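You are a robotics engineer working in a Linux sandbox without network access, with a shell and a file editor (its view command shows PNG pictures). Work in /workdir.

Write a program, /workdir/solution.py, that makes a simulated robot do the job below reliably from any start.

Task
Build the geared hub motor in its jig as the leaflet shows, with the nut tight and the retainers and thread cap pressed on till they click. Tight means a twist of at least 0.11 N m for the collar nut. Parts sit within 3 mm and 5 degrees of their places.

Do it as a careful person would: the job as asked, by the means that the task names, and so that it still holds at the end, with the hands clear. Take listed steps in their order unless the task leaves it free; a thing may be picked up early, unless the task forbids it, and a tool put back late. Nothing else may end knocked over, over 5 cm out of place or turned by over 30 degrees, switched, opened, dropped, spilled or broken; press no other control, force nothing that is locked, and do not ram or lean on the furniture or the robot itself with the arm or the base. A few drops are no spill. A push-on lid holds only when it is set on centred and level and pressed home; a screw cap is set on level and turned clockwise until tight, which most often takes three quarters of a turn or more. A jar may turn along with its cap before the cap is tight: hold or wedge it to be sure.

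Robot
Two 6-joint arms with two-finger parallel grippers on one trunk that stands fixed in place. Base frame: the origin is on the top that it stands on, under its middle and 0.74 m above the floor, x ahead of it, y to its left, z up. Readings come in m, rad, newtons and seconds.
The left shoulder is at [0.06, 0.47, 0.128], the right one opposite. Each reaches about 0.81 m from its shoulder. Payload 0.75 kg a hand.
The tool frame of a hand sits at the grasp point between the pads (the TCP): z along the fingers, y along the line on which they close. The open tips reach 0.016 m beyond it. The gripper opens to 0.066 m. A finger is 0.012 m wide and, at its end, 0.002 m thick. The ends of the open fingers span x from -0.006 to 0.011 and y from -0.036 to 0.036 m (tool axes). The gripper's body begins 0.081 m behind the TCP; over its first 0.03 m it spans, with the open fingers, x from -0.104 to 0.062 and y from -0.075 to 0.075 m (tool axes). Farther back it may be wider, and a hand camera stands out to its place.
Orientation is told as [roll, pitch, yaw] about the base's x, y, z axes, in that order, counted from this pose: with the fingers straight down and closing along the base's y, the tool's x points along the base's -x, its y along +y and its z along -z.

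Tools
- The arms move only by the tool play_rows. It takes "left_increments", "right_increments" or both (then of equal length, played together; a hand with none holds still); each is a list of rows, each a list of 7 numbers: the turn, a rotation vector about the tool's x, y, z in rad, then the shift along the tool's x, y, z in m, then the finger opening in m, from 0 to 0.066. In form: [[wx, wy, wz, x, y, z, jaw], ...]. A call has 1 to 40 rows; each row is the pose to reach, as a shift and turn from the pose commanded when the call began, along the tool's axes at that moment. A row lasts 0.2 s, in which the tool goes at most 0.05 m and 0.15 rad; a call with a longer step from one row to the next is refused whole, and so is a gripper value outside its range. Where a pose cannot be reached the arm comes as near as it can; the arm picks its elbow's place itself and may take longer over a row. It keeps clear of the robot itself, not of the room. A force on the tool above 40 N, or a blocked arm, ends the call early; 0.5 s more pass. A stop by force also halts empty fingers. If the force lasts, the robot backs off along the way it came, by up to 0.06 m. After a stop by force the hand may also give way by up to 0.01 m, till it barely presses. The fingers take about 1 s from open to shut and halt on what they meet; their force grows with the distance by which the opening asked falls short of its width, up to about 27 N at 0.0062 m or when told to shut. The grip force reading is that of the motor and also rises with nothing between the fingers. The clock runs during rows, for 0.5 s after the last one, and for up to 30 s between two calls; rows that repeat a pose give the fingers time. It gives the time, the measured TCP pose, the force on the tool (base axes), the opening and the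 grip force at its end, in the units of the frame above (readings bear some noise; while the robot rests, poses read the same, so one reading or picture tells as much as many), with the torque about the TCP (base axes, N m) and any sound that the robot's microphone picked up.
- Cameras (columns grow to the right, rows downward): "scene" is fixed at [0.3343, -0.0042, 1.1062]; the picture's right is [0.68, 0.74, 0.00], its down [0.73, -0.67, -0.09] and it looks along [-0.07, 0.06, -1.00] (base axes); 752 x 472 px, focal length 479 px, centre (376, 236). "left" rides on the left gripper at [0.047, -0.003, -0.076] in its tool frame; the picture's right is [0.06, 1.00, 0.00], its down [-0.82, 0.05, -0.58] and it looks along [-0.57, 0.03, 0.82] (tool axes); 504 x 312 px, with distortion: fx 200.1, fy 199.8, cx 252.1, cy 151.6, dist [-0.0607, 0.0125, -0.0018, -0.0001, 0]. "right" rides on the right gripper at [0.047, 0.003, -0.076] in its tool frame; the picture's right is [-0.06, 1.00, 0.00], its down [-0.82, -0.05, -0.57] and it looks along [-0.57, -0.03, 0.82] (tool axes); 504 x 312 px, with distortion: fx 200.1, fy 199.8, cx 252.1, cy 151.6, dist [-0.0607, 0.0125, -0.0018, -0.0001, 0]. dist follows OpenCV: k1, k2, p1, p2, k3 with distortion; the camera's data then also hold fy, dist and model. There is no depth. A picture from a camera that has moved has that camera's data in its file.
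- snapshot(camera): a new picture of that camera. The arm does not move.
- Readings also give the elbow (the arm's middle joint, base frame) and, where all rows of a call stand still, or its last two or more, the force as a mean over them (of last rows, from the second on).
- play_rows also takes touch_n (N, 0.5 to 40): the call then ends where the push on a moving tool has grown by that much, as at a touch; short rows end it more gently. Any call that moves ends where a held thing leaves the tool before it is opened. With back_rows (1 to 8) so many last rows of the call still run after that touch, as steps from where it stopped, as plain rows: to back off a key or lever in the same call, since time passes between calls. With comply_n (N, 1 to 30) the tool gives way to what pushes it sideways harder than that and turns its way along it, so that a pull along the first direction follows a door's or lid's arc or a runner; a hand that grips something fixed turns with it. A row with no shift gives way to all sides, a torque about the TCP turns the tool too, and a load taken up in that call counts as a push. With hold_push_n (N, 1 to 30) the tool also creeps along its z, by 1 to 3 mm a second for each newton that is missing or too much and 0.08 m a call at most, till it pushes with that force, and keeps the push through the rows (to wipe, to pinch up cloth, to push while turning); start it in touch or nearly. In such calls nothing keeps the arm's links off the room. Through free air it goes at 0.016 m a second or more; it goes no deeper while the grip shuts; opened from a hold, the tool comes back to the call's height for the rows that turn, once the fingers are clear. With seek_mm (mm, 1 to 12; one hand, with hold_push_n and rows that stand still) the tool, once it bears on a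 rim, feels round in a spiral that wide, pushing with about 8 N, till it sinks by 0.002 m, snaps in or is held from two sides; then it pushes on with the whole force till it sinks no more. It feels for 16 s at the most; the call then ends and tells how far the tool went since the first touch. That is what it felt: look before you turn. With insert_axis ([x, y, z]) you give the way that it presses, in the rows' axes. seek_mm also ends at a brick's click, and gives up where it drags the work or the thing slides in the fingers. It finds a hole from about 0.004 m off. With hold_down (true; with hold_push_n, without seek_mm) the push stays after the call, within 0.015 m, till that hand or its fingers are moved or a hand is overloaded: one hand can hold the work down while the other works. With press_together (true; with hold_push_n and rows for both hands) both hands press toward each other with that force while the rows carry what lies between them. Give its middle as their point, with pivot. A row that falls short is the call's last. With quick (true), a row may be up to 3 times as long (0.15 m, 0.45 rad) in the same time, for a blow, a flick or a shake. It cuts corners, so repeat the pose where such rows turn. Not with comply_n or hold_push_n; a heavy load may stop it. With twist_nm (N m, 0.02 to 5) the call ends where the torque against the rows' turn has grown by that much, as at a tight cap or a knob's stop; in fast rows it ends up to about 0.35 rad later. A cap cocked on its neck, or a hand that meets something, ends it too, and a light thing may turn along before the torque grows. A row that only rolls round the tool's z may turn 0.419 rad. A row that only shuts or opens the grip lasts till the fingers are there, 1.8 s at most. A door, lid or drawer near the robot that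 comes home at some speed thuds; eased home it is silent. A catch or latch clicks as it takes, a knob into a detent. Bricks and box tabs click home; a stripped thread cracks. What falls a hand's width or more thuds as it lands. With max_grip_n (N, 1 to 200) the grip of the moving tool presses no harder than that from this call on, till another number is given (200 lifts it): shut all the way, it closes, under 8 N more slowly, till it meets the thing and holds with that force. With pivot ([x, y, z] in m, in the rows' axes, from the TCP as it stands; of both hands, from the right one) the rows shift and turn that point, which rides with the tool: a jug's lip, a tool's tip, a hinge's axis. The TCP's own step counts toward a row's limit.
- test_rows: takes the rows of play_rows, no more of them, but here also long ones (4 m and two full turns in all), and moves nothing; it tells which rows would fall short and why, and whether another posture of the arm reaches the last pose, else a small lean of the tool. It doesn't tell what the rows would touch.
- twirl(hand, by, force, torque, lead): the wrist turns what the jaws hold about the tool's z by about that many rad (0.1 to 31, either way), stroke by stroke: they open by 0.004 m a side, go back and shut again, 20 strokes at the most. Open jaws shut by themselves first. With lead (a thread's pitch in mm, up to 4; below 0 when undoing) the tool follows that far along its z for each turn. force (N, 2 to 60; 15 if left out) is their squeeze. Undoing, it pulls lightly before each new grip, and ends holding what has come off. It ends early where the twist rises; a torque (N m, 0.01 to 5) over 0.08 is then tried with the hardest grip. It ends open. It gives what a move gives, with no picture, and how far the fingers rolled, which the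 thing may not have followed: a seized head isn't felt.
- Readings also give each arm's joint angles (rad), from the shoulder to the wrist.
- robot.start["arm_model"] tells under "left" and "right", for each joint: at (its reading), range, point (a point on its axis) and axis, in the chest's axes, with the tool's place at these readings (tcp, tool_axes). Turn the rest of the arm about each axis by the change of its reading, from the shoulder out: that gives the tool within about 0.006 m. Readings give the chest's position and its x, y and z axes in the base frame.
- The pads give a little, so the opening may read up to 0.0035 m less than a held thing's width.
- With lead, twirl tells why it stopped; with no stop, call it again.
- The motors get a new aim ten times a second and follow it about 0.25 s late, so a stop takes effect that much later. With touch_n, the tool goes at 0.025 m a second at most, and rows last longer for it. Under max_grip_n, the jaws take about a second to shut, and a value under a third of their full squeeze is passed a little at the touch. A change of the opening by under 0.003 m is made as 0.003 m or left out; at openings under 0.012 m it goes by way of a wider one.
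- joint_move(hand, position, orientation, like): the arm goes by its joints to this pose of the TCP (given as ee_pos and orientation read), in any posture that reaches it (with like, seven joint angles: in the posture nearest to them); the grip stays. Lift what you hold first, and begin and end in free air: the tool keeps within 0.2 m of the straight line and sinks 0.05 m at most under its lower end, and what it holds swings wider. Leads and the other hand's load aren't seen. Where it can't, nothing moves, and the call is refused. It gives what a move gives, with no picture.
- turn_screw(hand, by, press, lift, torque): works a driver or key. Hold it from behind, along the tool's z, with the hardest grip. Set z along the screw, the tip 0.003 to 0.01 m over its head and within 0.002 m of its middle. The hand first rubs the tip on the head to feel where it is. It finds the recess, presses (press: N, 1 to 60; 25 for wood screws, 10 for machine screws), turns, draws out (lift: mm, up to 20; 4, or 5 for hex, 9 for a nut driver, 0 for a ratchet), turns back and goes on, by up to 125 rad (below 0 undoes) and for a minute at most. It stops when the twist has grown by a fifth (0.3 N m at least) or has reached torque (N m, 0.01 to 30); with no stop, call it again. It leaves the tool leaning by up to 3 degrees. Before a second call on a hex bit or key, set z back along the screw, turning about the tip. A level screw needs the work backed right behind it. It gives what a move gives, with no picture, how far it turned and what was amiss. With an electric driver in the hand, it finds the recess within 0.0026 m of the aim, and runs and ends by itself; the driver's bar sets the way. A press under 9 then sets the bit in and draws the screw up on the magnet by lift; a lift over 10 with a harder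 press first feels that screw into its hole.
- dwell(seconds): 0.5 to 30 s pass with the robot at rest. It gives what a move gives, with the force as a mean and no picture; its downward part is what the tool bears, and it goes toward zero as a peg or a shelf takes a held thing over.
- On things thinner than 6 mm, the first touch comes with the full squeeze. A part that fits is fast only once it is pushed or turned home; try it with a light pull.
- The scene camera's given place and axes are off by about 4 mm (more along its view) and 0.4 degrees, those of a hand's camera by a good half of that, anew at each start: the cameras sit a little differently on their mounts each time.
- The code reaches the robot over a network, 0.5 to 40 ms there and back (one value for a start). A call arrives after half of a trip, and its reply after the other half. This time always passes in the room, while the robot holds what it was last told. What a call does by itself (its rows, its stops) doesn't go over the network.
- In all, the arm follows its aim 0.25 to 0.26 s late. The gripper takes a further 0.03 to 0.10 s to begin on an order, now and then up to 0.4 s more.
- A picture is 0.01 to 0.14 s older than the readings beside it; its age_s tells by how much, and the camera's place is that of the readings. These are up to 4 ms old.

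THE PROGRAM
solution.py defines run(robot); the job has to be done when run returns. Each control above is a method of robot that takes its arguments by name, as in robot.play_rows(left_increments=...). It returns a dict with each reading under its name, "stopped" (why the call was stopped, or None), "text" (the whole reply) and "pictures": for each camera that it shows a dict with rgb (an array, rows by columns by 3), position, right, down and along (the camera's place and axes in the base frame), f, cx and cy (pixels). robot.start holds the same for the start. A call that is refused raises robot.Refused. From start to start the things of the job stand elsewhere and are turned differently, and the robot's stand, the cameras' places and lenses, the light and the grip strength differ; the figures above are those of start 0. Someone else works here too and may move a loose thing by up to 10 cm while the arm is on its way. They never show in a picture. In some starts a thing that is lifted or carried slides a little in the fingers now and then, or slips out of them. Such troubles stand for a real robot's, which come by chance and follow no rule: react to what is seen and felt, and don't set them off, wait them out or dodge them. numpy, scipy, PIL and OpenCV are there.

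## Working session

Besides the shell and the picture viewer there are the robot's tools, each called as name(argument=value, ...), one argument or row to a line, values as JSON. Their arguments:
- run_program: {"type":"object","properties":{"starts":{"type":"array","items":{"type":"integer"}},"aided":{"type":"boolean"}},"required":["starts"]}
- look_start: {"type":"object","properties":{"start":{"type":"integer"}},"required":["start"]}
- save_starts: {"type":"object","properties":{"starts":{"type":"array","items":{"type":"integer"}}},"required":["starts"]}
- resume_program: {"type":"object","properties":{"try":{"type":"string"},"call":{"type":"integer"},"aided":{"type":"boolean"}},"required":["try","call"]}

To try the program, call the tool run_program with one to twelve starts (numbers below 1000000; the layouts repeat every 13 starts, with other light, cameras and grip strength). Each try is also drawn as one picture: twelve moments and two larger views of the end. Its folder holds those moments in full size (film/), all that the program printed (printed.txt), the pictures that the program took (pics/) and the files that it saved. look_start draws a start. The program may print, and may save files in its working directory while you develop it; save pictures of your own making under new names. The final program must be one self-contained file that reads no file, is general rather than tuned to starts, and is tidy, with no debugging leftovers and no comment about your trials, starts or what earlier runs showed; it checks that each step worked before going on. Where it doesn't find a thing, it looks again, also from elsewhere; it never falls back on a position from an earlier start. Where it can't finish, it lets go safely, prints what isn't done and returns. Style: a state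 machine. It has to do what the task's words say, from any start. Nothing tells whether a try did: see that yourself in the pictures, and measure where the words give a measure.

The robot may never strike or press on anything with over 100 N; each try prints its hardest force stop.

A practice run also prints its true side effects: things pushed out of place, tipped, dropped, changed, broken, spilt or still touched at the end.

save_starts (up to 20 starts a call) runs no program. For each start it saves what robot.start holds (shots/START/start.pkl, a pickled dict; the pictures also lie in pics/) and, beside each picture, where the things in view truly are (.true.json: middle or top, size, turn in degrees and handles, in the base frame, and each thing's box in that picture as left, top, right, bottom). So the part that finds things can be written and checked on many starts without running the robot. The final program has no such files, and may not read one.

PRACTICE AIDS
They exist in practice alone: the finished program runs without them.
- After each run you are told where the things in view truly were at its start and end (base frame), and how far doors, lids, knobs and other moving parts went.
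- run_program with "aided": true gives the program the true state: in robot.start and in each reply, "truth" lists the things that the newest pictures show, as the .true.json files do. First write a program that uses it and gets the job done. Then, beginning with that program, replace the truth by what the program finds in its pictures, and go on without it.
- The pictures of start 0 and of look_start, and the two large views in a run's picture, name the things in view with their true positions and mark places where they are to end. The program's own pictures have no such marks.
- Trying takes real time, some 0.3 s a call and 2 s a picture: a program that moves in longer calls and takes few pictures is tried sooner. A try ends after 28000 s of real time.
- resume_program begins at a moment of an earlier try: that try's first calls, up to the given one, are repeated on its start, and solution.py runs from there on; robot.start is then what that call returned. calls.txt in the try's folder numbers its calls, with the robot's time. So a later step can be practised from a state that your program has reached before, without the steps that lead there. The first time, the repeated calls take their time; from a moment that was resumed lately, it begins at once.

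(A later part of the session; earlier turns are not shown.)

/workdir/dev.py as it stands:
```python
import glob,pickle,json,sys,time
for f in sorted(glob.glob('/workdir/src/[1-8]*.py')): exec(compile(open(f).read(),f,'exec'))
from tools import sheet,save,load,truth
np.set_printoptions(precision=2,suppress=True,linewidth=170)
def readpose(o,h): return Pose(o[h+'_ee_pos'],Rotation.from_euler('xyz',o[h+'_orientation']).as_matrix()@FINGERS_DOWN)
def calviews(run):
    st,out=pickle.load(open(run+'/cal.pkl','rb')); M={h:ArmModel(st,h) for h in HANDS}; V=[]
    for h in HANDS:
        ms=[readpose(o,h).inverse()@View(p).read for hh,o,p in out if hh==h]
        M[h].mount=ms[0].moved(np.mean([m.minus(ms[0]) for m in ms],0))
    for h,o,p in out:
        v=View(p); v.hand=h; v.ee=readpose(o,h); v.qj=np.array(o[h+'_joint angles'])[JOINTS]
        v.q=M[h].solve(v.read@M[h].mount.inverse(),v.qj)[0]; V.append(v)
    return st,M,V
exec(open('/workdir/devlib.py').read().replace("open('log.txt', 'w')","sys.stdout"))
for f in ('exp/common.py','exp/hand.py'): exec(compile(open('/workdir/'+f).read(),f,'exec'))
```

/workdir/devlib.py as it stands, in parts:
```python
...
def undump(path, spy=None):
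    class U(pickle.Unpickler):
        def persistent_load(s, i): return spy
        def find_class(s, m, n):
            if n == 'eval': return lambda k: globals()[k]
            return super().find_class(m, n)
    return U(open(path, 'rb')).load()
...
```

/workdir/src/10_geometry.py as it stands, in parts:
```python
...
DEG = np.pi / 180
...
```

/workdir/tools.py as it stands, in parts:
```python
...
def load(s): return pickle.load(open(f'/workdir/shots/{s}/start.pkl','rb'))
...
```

```bash
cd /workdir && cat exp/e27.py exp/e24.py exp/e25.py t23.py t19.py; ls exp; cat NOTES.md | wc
```

```text
HIGH=[(.36,-.40,.24,0,10),(.27,-.27,.24,-80,5),(.33,-.12,.24,30,5),(.22,-.10,.24,20,-10),(.20,-.27,.24,0,-15),(.15,-.24,.24,90,10),(.17,-.20,.24,150,10)]
LOW=[(.20,-.08,.15,140,-5),(.27,-.02,.15,90,0),(.30,-.13,.17,30,-25),(.24,-.33,.12,80,-20),(.25,-.27,.14,175,-10),(.22,-.40,.15,170,0),(.33,-.27,.14,-50,-10),(.30,-.40,.17,10,-25)]
@guarded
def run(robot,box):
    robot=Spy(robot); t0=time.time()
    arms={h:Arm(robot,h) for h in HANDS}; V=[]; T=list(robot.start['truth'])
    posts=np.vstack([FIXED_POSTS]+[[*t['centre'][:2],t['size'][0]/2+.012,t['foot_top_z'][1]+.005] for t in T]+[[.2,0,.1,.045]])
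    for h in HANDS: arms[h].travel(mirror(h,*HIGH[0]),posts)
    def shot(h,tag):
        v=arms[h].snapshot(); v.tag=tag; V.append(v); T.extend(robot.rec[-1][2].get('truth',[]))
    for h in HANDS:
        arm=arms[h]
        for s in HIGH: arm.travel(mirror(h,*s),posts); shot(h,'high')
        for s in LOW:
            for up in np.arange(0,.11,.02):
                g=raised(mirror(h,*s),up)
                if arm.posture(g,posts) is not None and gaps(hand_balls(OPEN),g,posts).min()>.02:
                    try: arm.travel(g,posts); shot(h,'low')
                    except Setback as e: log(h,s,e)
                    break
            log(h,s,up)
        arm.travel(mirror(h,*HIGH[0]),posts)
    scene=robot.snapshot(camera='scene')['pictures']['scene']
    dump('survey.pkl',(arms,V,T,scene)); print(robot.n,'calls',arms['right'].reply['time_s'],time.time()-t0)
SHAPES['nut']=Shape([(5.5,10.5,0,14)],[polygon(6,20.6,14,PALE),polygon(6,10.8,14,-PALE)])
@guarded
def run(robot,box):
    C=restore(robot,'/workdir/runs/035_start0/ck_nut_ready.pkl'); box.append(C); arm=C.arms['left']; p=C.find('nut'); b=arm.bearing(p.pose.p)
    point=np.array([.001,-.0004,.016]); top=p.pose.p.copy()
    def nutfit(V,g,zs=(0,)):
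        fit=max((Fit(V,p.shape.outline,Pose(g+UP*dz,turn(UP*a*DEG)),freedom([1*MM,1*MM,1*MM],[0,0,5*DEG])) for a in range(0,60,10) for dz in zs),key=lambda f:f.support)
        log('  nut at',fit.pose.p*1000,yaw_of(fit.pose)/DEG,fit.support); p.pose=fit.pose
        for v in V: C.show(v,p,fit.pose)
    def rep(tag):
        h=arm.pose; log('   ',tag,(h.apply(point)-top)*1000,'F',np.array(arm.reply['left_ft_force']),'T',arm.reply['left_wrist_torque'][2],'w %.1f'%(arm.width*1000),'j7 %.0f lead %.1f'%(arm.q[5]/DEG,(arm.aim-arm.q)[5]*1000))
    def spin(by):
        arm.play(list(arm.aim+np.outer(np.linspace(0,by,int(abs(by)/.13)+2)[1:],-np.eye(6)[5])))
    arm.grip(.034); spin(-120*DEG); turns=0
    for k in range(14):
        R=attitude(azimuth_of(arm.pose),0); goal=Pose(at_height(top+[.001,-.0005,0],max(.1768,.1836-turns*.001)+.0055)-R@point,R); arm.settle(goal,point,across=1*MM,height=1.2*MM,tries=3)
        rep('back'); arm.grip(0.0); rep('shut'); done=False
        if k==5: checkpoint(C,'nut_mid')
        for i in range(2 if k<5 else 8):
            by=120 if k<5 else 30; spin(by*DEG); rep('turn'); turns+=by/360
            if abs(arm.reply['left_wrist_torque'][2])>.16 or arm.width>.0215: done=True; break
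        arm.grip(.034); v=C.look(arm,'tw'); log(turns); nutfit([v],at_height(top,.1836-turns*.001))
        if done: break
        spin(-240*DEG)
    checkpoint(C,'nut')
SHAPES['nut']=Shape([(5.5,10.5,0,14)],[polygon(6,20.6,14,PALE),polygon(6,10.8,14,-PALE)])
@guarded
def run(robot,box):
    C=restore(robot,'/workdir/runs/038_start0/ck_nut.pkl'); box.append(C); arm=C.arms['left']; n=C.find('nut'); n.fitted=True
    arm.line(raised(arm.pose,.04)); GRIPS['cap']=Grip(18,3,0,14,0); p=C.find('cap')
    top=see_axle(C,arm)
    b=arm.bearing(top)
    for a,l in ((-30,55),): v=observe(C,arm,top-UP*.01,b+a*DEG,l*DEG,.115,'side',10*DEG); C.show(v,n,Pose(at_height(top,.1765),n.pose.R))
    arm,lean,side,a1,a2=C.plan(p,Pose(at_height(top,.190)),.198,['left'],[0,-10,-20,-30],lift=.04)
    C.pick(p,arm,a1,lean,side,lift=.04)
    arm.travel(C.seat_goal(arm,Pose(top+UP*.02),a2),C.posts(p),.7); C.in_hand(arm,p,'hover'); goal=C.seat_goal(arm,Pose(top),a2); A=turn(UP*a2)
    def rep(tag):
        h=arm.pose@arm.hold; log('   ',tag,(h.p-top)@A*1000,'tilt',h.R[:,2]@A[:,:2]/DEG,'F',np.array(arm.reply['left_ft_force'])@A,'w %.1f'%(arm.width*1000))
    arm.line(raised(goal,.012),.012); rep('12'); arm.line(raised(goal,.006),.003); rep('6')
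    arm.settle(raised(goal,.003),arm.hold.p,across=.5*MM,height=2*MM); rep('settled')
    for h in np.arange(-.002,-.015,-.002):
        arm.line(raised(goal,h),.002,learn=False); rep('%.0f'%(h*1000))
        if (arm.pose@arm.hold).p[2]-top[2]-h>2.5*MM: break
    p.pose=arm.pose@arm.hold; C.in_hand(arm,p,'in'); arm.play([arm.q+arm.slack.lead(arm.q)]); C.release(p,arm,.025); checkpoint(C,'cap_on')
    g=hand_at(at_height(top,p.pose.p[2]+.014+.005),b,0); arm.line(raised(g,.006),.006); arm.grip(.004); arm.settle(g,across=.7*MM,height=2*MM); C.miss(arm,g,'ready')
    arm.line(raised(g,-5*MM),.003,learn=False)
    z,heard=shove(C,arm,g,TIP,.200,28,home=28); arm.line(raised(g,.02),.01,learn=False)
    v=observe(C,arm,top-UP*.01,b-30*DEG,55*DEG,.115,'side',10*DEG); C.show(v,p,Pose(at_height(top,z-.014)))
    park(C,arm); checkpoint(C,'cap')
from t19 import *
COUNT={'gear':3,'retainer':3,'bearing':2,'washer':0}
for s in map(int,sys.argv[2:]):
    arms,B,V,H,T,scene=undump(f'v/s{s}.pkl'); U=H if sys.argv[1]=='h' else V
    for v in U: v.bench_colour=np.median(v.rgb[bench_mask(v.rgb)>0],0)
    t0=time.time(); M=TintMap(U); line=[]
    for k in LOOKS:
        n=COUNT.get(k,1); f=M.places(k,n+1); line.append('%s %s|%d'%(k[:4],'%d'%(f[n-1][1]*100) if n else '',f[n][1]*100))
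    print(s,' '.join(line),'%.0fs'%(time.time()-t0),flush=True)
from dev import *
NAMES={'drive cover':'drive cover','sealed bearing':'bearing','long axle':'axle','planet carrier':'carrier','planet gear':'gear','rotor bell':'bell','small stator':'stator','hub shell':'shell','top cover':'top cover','dust seal':'seal','brass spacer':'spacer','thick washer':'washer','gear retainer':'retainer','collar nut':'nut','thread cap':'cap'}
def near(V,p,n=5):
    vs=[v for v in V if v.sees(p[None],20)[0]]
    return sorted(vs,key=lambda v:np.linalg.norm(v.pose.p-p)**2/(v.pose.p-p)[2])[:n]
if __name__=='__main__':
  out={}
  for s in range(13):
    arms,B,V,H,T,scene=undump(f'v/s{s}.pkl'); P=[]
    for t in T:
        k=NAMES[t['name']]; g=Pose(at_height(t['centre'],t['foot_top_z'][0]),turn(UP*(t['yaw']-90)*DEG)); P.append((k,g))
    offs=[Fit(near(V,g.p),SHAPES[k].outline,g,freedom([5*MM,5*MM,0]),(12,8,4,2,1.5)).pose.p-g.p for k,g in P if k in('drive cover','top cover')]
    off=np.mean(offs,0); Q=[]
    for k,g in P:
        f=Fit(near(V,g.p),SHAPES[k].outline,g.moved(off),freedom([2*MM,2*MM,0]),(4,2,1.5)); Q.append((k,f.pose,f.support,f.pose.p-g.p-off))
    print(s,off*1000,' '.join('%s %.2f/%.1f'%(k[:4],u,np.linalg.norm(d)*1000) for k,_,u,d in Q)); out[s]=(off,Q)
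  dump('v/known.pkl',out)
common.py
e1.py
e10.py
e11.py
e12.py
e13.py
e14.py
e15.py
e16.py
e17.py
e18.py
e19.py
e2.py
e20.py
e21.py
e22.py
e23.py
e24.py
e25.py
e26.py
e27.py
e28.py
e3.py
e4.py
e5.py
e6.py
e7.py
e8.py
e9.py
hand.py
     47    1337    8073
```

```bash
cd /workdir; ls -la start0/pics; python - <<'E'
import json
d=json.load(open('shots/0/pics/000_scene.true.json')) if __import__('os').path.exists('shots/0/pics/000_scene.true.json') else None
print(json.dumps(d)[:2500])
E
```

```text
total 992
drwxr-xr-x 2 agent agent   4096 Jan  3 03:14 .
drwxr-xr-x 3 agent agent   4096 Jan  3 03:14 ..
-rw-r--r-- 1 agent agent    275 Jan  1  1970 000_left.json
-rw-r--r-- 1 agent agent 237979 Jan  1  1970 000_left.png
-rw-r--r-- 1 agent agent    278 Jan  1  1970 000_right.json
-rw-r--r-- 1 agent agent 191698 Jan  1  1970 000_right.png
-rw-r--r-- 1 agent agent    197 Jan  1  1970 000_scene.json
-rw-r--r-- 1 agent agent 558784 Jan  1  1970 000_scene.png
{"time_s": 0.0, "things": [{"name": "drive cover", "centre": [0.31, -0.119, 0.009], "size": [0.114, 0.114, 0.018], "yaw": 90.0, "tilt": 0, "foot_top_z": [0.0, 0.018], "box": [310, 285, 360, 314]}, {"name": "sealed bearing", "centre": [0.157, -0.111, 0.005], "size": [0.032, 0.032, 0.01], "yaw": 121.0, "tilt": 0, "foot_top_z": [0.0, 0.01], "box": [286, 251, 301, 265]}, {"name": "long axle", "centre": [0.065, -0.235, 0.101], "size": [0.017, 0.017, 0.186], "yaw": 90.0, "tilt": 0, "foot_top_z": [0.008, 0.194], "box": [193, 258, 226, 268]}, {"name": "planet carrier", "centre": [0.295, -0.278, 0.019], "size": [0.084, 0.084, 0.038], "yaw": 61.0, "tilt": 0, "foot_top_z": [0.0, 0.038], "box": [259, 345, 297, 372]}, {"name": "planet gear", "centre": [0.158, -0.186, 0.006], "size": [0.035, 0.035, 0.012], "yaw": 77.0, "tilt": 0, "foot_top_z":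 [0.0, 0.012], "box": [260, 272, 278, 289]}, {"name": "planet gear", "centre": [0.198, -0.254, 0.006], "size": [0.035, 0.035, 0.012], "yaw": 71.0, "tilt": 0, "foot_top_z": [0.0, 0.012], "box": [249, 305, 266, 319]}, {"name": "planet gear", "centre": [0.101, -0.345, 0.006], "size": [0.035, 0.035, 0.012], "yaw": 58.0, "tilt": 0, "foot_top_z": [0.0, 0.012], "box": [191, 300, 209, 317]}, {"name": "rotor bell", "centre": [0.065, -0.15, 0.034], "size": [0.09, 0.09, 0.051], "yaw": 90.0, "tilt": 0, "foot_top_z": [0.008, 0.059], "box": [228, 217, 271, 259]}, {"name": "small stator", "centre": [0.3, 0.19, 0.019], "size": [0.075, 0.075, 0.038], "yaw": 85.0, "tilt": 0, "foot_top_z": [0.0, 0.038], "box": [415, 199, 448, 232]}, {"name": "hub shell", "centre": [0.013, 0.153, 0.046], "size": [0.134, 0.134, 0.091], "yaw": 70.0, "tilt": 0, "foot_top_z": [0.0, 0.091], "box": [303, 98, 365, 165]}, {"name": "top cover", "centre": [0.309, 0.307, 0.008], "size": [0.114, 0.114, 0.016], "yaw": 93.0, "tilt": 0, "foot_top_z": [0.0, 0.016], "box": [446, 161, 487, 208]}, {"name": "sealed bearing", "centre": [0.178, 0.17, 0.005], "size": [0.032, 0.032, 0.01], "yaw": 122.0, "tilt": 0, "foot_top_z": [0.0, 0.01], "box": [382, 176, 396, 191]}, {"name": "dust seal", "centre": [0.206, 0.344, 0.005], "size": [0.036, 0.036, 0.009], "yaw": 107.0, "tilt": 0, "foot_top_z": [0.0, 0.009], "box": [444, 135, 459, 151]}, {"name": "brass spacer", "centre": [0.208, 0.233, 0.007], "size": [0.02, 0.02, 0.014], "yaw": 60.0, "tilt": 0, "foot_top_z": [0.0, 0.014], "box": [413, 170, 422, 180]}, {"name": "thick washer", "centre": [0.2, 0.425, 0.016], "size": [0.03, 0.03, 0.004], "yaw":
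```

View /workdir/start0/pics/000_scene.png

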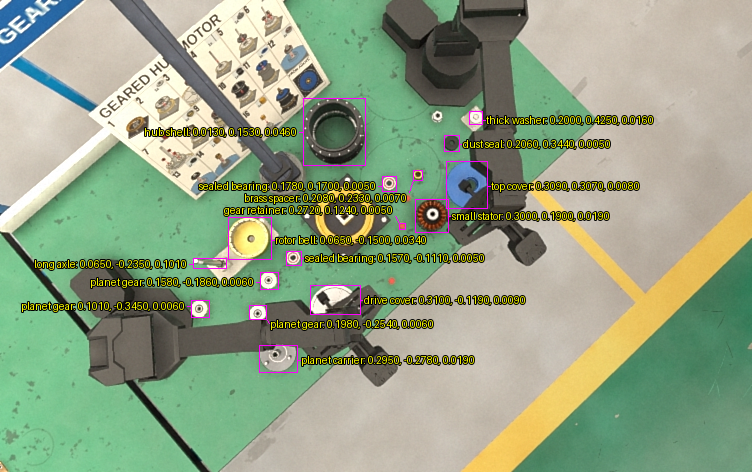

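```bash
cd /workdir && grep -n "turn\|shut\|nut at" runs/038_start0/log.txt | tail -22 | cut -c1-150; cat exp/e28.py | head -30; grep -n "shove" runs/031_start0/log.txt | cut -c1-140 | head -30
```

```text
65:    turn [ 1.73 -0.12  0.16] F [0.3 0.1 0. ] T 0.03 w 20.2 j7 77 lead 34.9
66:    turn [ 1.86 -0.15  0.05] F [ 0.6  0.1 -1.2] T 0.06 w 20.2 j7 48 lead 29.5
67:    turn [ 1.98 -0.19 -0.05] F [-0.4  1.5  0.7] T 0.0 w 20.2 j7 18 lead 31.4
68:    turn [ 1.94 -0.12 -0.04] F [ 0.3  1.8 -0.5] T 0.07 w 20.2 j7 -12 lead 30.1
69:    turn [ 2.02 -0.14 -0.14] F [ 0.3 -0.3  0.2] T 0.03 w 20.2 j7 -42 lead 31.2
70:    turn [ 1.99 -0.18 -0.25] F [-0.4 -0.3 -1.3] T 0.05 w 20.2 j7 -73 lead 34.6
71:    turn [ 1.74 -0.35 -0.35] F [ 0.2 -0.9 -0.8] T 0.02 w 20.2 j7 -102 lead 28.0
72:    turn [ 1.71 -0.12 -0.34] F [-0.5  0.7 -0.3] T 0.02 w 20.2 j7 -132 lead 31.7
75:  nut at [165.9   39.85 177.96] 28.827747071814244 0.2776517111157614
77:    shut [ 1.84 -0.1  -0.06] F [ 0.2  0.2 -0.2] T -0.01 w 20.2 j7 107 lead 37.3
78:    turn [ 1.96 -0.11 -0.05] F [-0.5  2.3  0.2] T 0.0 w 20.2 j7 78 lead 29.4
79:    turn [ 1.98 -0.14 -0.15] F [-1.6  2.8 -0.5] T 0.02 w 20.2 j7 48 lead 28.0
80:    turn [ 1.96 -0.26 -0.24] F [ 0.6 -0.3 -2.1] T 0.07 w 20.2 j7 18 lead 27.6
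81:    turn [ 1.87 -0.19 -0.25] F [ 0.3 -0.3 -0.3] T 0.05 w 20.2 j7 -12 lead 31.8
82:    turn [ 1.82 -0.64 -0.35] F [ 1.  -2.4  0. ] T 0.01 w 20.2 j7 -42 lead 30.5
83:    turn [ 1.6  -0.22 -0.35] F [-0.7  0.8  0.1] T 0.05 w 20.2 j7 -72 lead 26.0
84:    turn [ 1.67 -0.51 -0.45] F [ 1.1 -1.   0.3] T 0.02 w 20.2 j7 -102 lead 28.6
85:    turn [ 1.73 -0.5  -0.56] F [-0.6  0.2  1.1] T 0.12 w 20.2 j7 -132 lead 19.7
88:  nut at [165.78  40.12 177.68] 30.497572115390703 0.27380952380952384
90:    shut [ 1.67 -0.91 -0.4 ] F [ 1.8 -5.2  0.4] T 0.04 w 20.2 j7 107 lead 32.3
91:    turn [ 1.09 -0.8  -0.19] F [ 0.7 -5.2  0.6] T 0.31 w 20.9 j7 79 lead -4.0
94:  nut at [166.78  40.43 176.82] 12.272224548966042 0.3973410349043589
@guarded
def run(robot,box):
    robot=Spy(robot); arms={h:Arm(robot,h) for h in HANDS}; rng=np.random.default_rng(1); out=[]
    for h in HANDS: arms[h].travel(mirror(h,.36,-.40,.24,0,10),FIXED_POSTS)
    for n in range(800):
        h=HANDS[n%2]; arm=arms[h]; s=1 if h=='right' else -1; z=rng.choice([.005,.005,.05,.1,.17]); tw=rng.uniform(-160,160) if n%3==0 else rng.uniform(-80,80); lean=rng.uniform(-40,25); jaw=rng.uniform(.03,.06)
        if n<500:
            b=s*rng.uniform(0,125)*DEG; pts=[at_height(arm.shoulder+d*heading(b),z) for d in np.arange(.28,.09,-.006)]
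        else:
            b=-s*rng.uniform(0,110)*DEG; pts=[at_height(d*heading(b),z) for d in np.arange(.22,.03,-.006)]; lean=rng.uniform(-20,40)
        G=[hand_at(p,arm.bearing(p)+tw*DEG,lean*DEG) for p in pts]
        G=[g for g in G if arm.spans(g,0)]
        if len(G)<5: continue
        origin=arm.model.forward(arm.aim).inverse()
        mid=hand_at(at_height(arm.shoulder+.33*heading(arm.bearing(G[0].p)),.2),arm.bearing(G[0].p)+tw*DEG/2,0)
        rows=[[*turn_of((origin@g).R).tolist(),*(origin@g).p.tolist(),jaw] for g in [mid]+G]
        try: t=robot.test_rows(**{h+'_increments':rows})['text']
        except robot.Refused as e: t='refused '+str(e)
        out.append((h,n,tw,lean,jaw,G,t))
        if n<12 or 500<=n<512: log(h,tw,lean,z,t)
    dump('reach.pkl',(arms,out))
15:   shove f 4 z 202.3 xy [-1.03  2.55] deg [0.47 0.06 0.07] F [ 0.   1.  -1.1] None
16:   shove f 8 z 202.2 xy [-1.    2.32] deg [ 0.33 -0.02  0.12] F [ 0.4 -1.   2.3] None
17:   shove f 12 z 202.0 xy [-0.91  1.88] deg [0.16 0.02 0.01] F [-0.3  3.   5.5] None
18:   shove f 16 z 201.9 xy [-0.61  1.78] deg [0.16 0.02 0.01] F [-1.4  2.5 12.2] None
19:   shove f 20 z 200.8 xy [-0.63  1.19] deg [0.19 0.13 0.01] F [-0.6  2.1 15.9] None
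20:   shove f 24 z 193.8 xy [-0.73  1.03] deg [ 0.92  0.26 -0.03] F [ 0.  -0.2 16.9] None
21:   shove f 24 z 182.6 xy [-0.59  0.9 ] deg [0.92 0.26 0.01] F [ 0.6  1.7 17.1] None
22:   shove f 24 z 159.6 xy [-0.54  0.89] deg [1.79 0.46 0.01] F [-0.8  3.3 18.1] None
23:   shove f 24 z 149.7 xy [-1.34 -0.78] deg [-0.25  0.   -0.19] F [-2.   4.  38.6] None
53:   shove f 4 z 203.2 xy [0.95 1.13] deg [0.54 0.19 0.04] F [ 1.5 -5.2  1.6] None
54:   shove f 4 z 192.8 xy [1.16 1.79] deg [0.92 0.31 0.01] F [ 1.5 -6.7  1.2] None
55:   shove f 4 z 180.7 xy [-0.08  0.1 ] deg [ 0.25 -0.03  0.06] F [ 2.8 -5.9  1.4] None
56:   shove f 4 z 168.3 xy [-0.31  0.36] deg [ 0.14 -0.06  0.1 ] F [-0.8 -0.3  0.7] None
57:   shove f 4 z 157.9 xy [-0.45  0.23] deg [ 0.15 -0.06  0.13] F [-0.1  0.5  0.5] None
58:   shove f 8 z 149.9 xy [-0.84  1.14] deg [ 0.37 -0.    0.21] F [-0.5  1.5  5.1] None
59:   shove f 12 z 149.8 xy [-0.79  0.71] deg [-0.49 -0.14  0.1 ] F [-1.4  2.3 21.5] None
91:   shove f 4 z 202.2 xy [0.03 0.91] deg [ 0.37 -0.06 -0.18] F [ 1.4 -5.2  1.3] None
92:   shove f 4 z 194.5 xy [-0.14  1.95] deg [ 0.68 -0.09 -0.15] F [ 1.5 -4.6  1.6] None
93:   shove f 4 z 186.5 xy [0.18 0.39] deg [ 0.3  -0.02 -0.02] F [ 1.8 -5.4  0.4] None
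94:   shove f 4 z 179.1 xy [ 0.19 -0.5 ] deg [0.16 0.05 0.  ] F [ 0.4 -4.6  1.5] None
95:   shove f 4 z 168.3 xy [0.13 0.1 ] deg [0.27 0.09 0.03] F [ 1.  -1.2  2.3] None
96:   shove f 8 z 157.3 xy [-0.26  1.39] deg [ 0.71  0.22 -0.05] F [ 1.2 -0.4  1.1] None
97:   shove f 12 z 149.6 xy [-0.2   2.07] deg [ 0.43  0.13 -0.03] F [-0.4  1.5 16.8] None
```

```bash
cd /workdir && cat > t27.py <<'E'
from t19 import *
for s in range(13):
    arms,B,V,H,T,scene=undump(f'v/s{s}.pkl')
    a=[t for t in T if t['name']=='long axle'][0]; b=[t for t in T if t['name']=='rotor bell'][0]
    d=np.array(b['centre'])-a['centre']; print(s,len(T),a['yaw'],a['tilt'],'%.0f %.0f'%(np.arctan2(d[1],d[0])/DEG,np.hypot(*d[:2])*1000),end=' | ')
E
OMP_NUM_THREADS=1 python t27.py; grep -h "out of reach" -r runs/040_start0/log.txt | head -2 | cut -c1-600; grep -h "SAYS" runs/0[123]*/log.txt | cut -c1-230 | sort | uniq -c | sort -rn | head -14
```

```text
0 16 90.0 0 90 85 | 1 16 90.0 0 90 85 | 2 18 90.0 0 90 85 | 3 16 90.0 0 90 85 | 4 16 90.0 0 90 85 | 5 18 90.0 0 90 85 | 6 16 90.0 0 90 85 | 7 18 90.0 0 90 85 | 8 16 90.0 0 90 85 | 9 17 90.0 0 90 85 | 10 16 90.0 0 90 85 | 11 17 90.0 0 90 85 | 12 16 90.0 0 90 85 | left hand out of reach, approached as far as the arm can: row 3 (row 3: the arm would meet the robot's body; short by 0.01 m and 0.017 rad)
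chest axes: [[1.0, 0.0, 0.0], [0.0, 1.0, 0.0], [0.0, 0.0, 1.0]] ['stopped', 'text', 'time_s', 'left_ee_pos', 'left_orientation', 'left_ft_force', 'left_wrist_torque', 'left_gripper_width', 'left_grasp_force', 'left_joint angles', 'left_elbow', 'left hand out of reach, approached as far as the arm can', 'right_ee_pos', 'right_orientation', 'right_ft_force', 'right_wrist_torque', 'right_gripper_width', 'right_grasp_force', 'right_joint angles', 'right_elbow', "left joints allow a turn about the tool's z of", 'chest position', 'chest axes']
      8   SAYS ['heard: snap'] ['stopped', 'text', 'heard', 'pictures']
      3   SAYS ['fingers rolled: 6.283', 'strokes: 3'] ['stopped', 'text', 'fingers rolled', 'strokes', 'pictures']
      2   SAYS ['stopped in row 7 (left hand): the held thing left the tool; the commanded pose is now the measured one'] ['stopped', 'text', 'stopped in row 7 (left hand)', 'pictures']
      1   SAYS ['stops so far: 1, the hardest at 50 N', 'stopped in row 3 (right hand): the force on the tool passed its limit at 50 N (the readings are from after the stop); the commanded pose is now the measured one'] ['stopped', 'text'
      1   SAYS ['stops so far: 1, the hardest at 47 N', 'stopped in row 3 (right hand): the force on the tool passed its limit at 47 N (the readings are from after the stop); the commanded pose is now the measured one'] ['stopped', 'text'
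      1   SAYS ['stops so far: 1, the hardest at 42 N', 'stopped in row 4 (left hand): the force on the tool passed its limit at 42 N (the readings are from after the stop); the commanded pose is now the measured one'] ['stopped', 'text',
      1   SAYS ['heard: pop'] ['stopped', 'text', 'heard', 'pictures']
```

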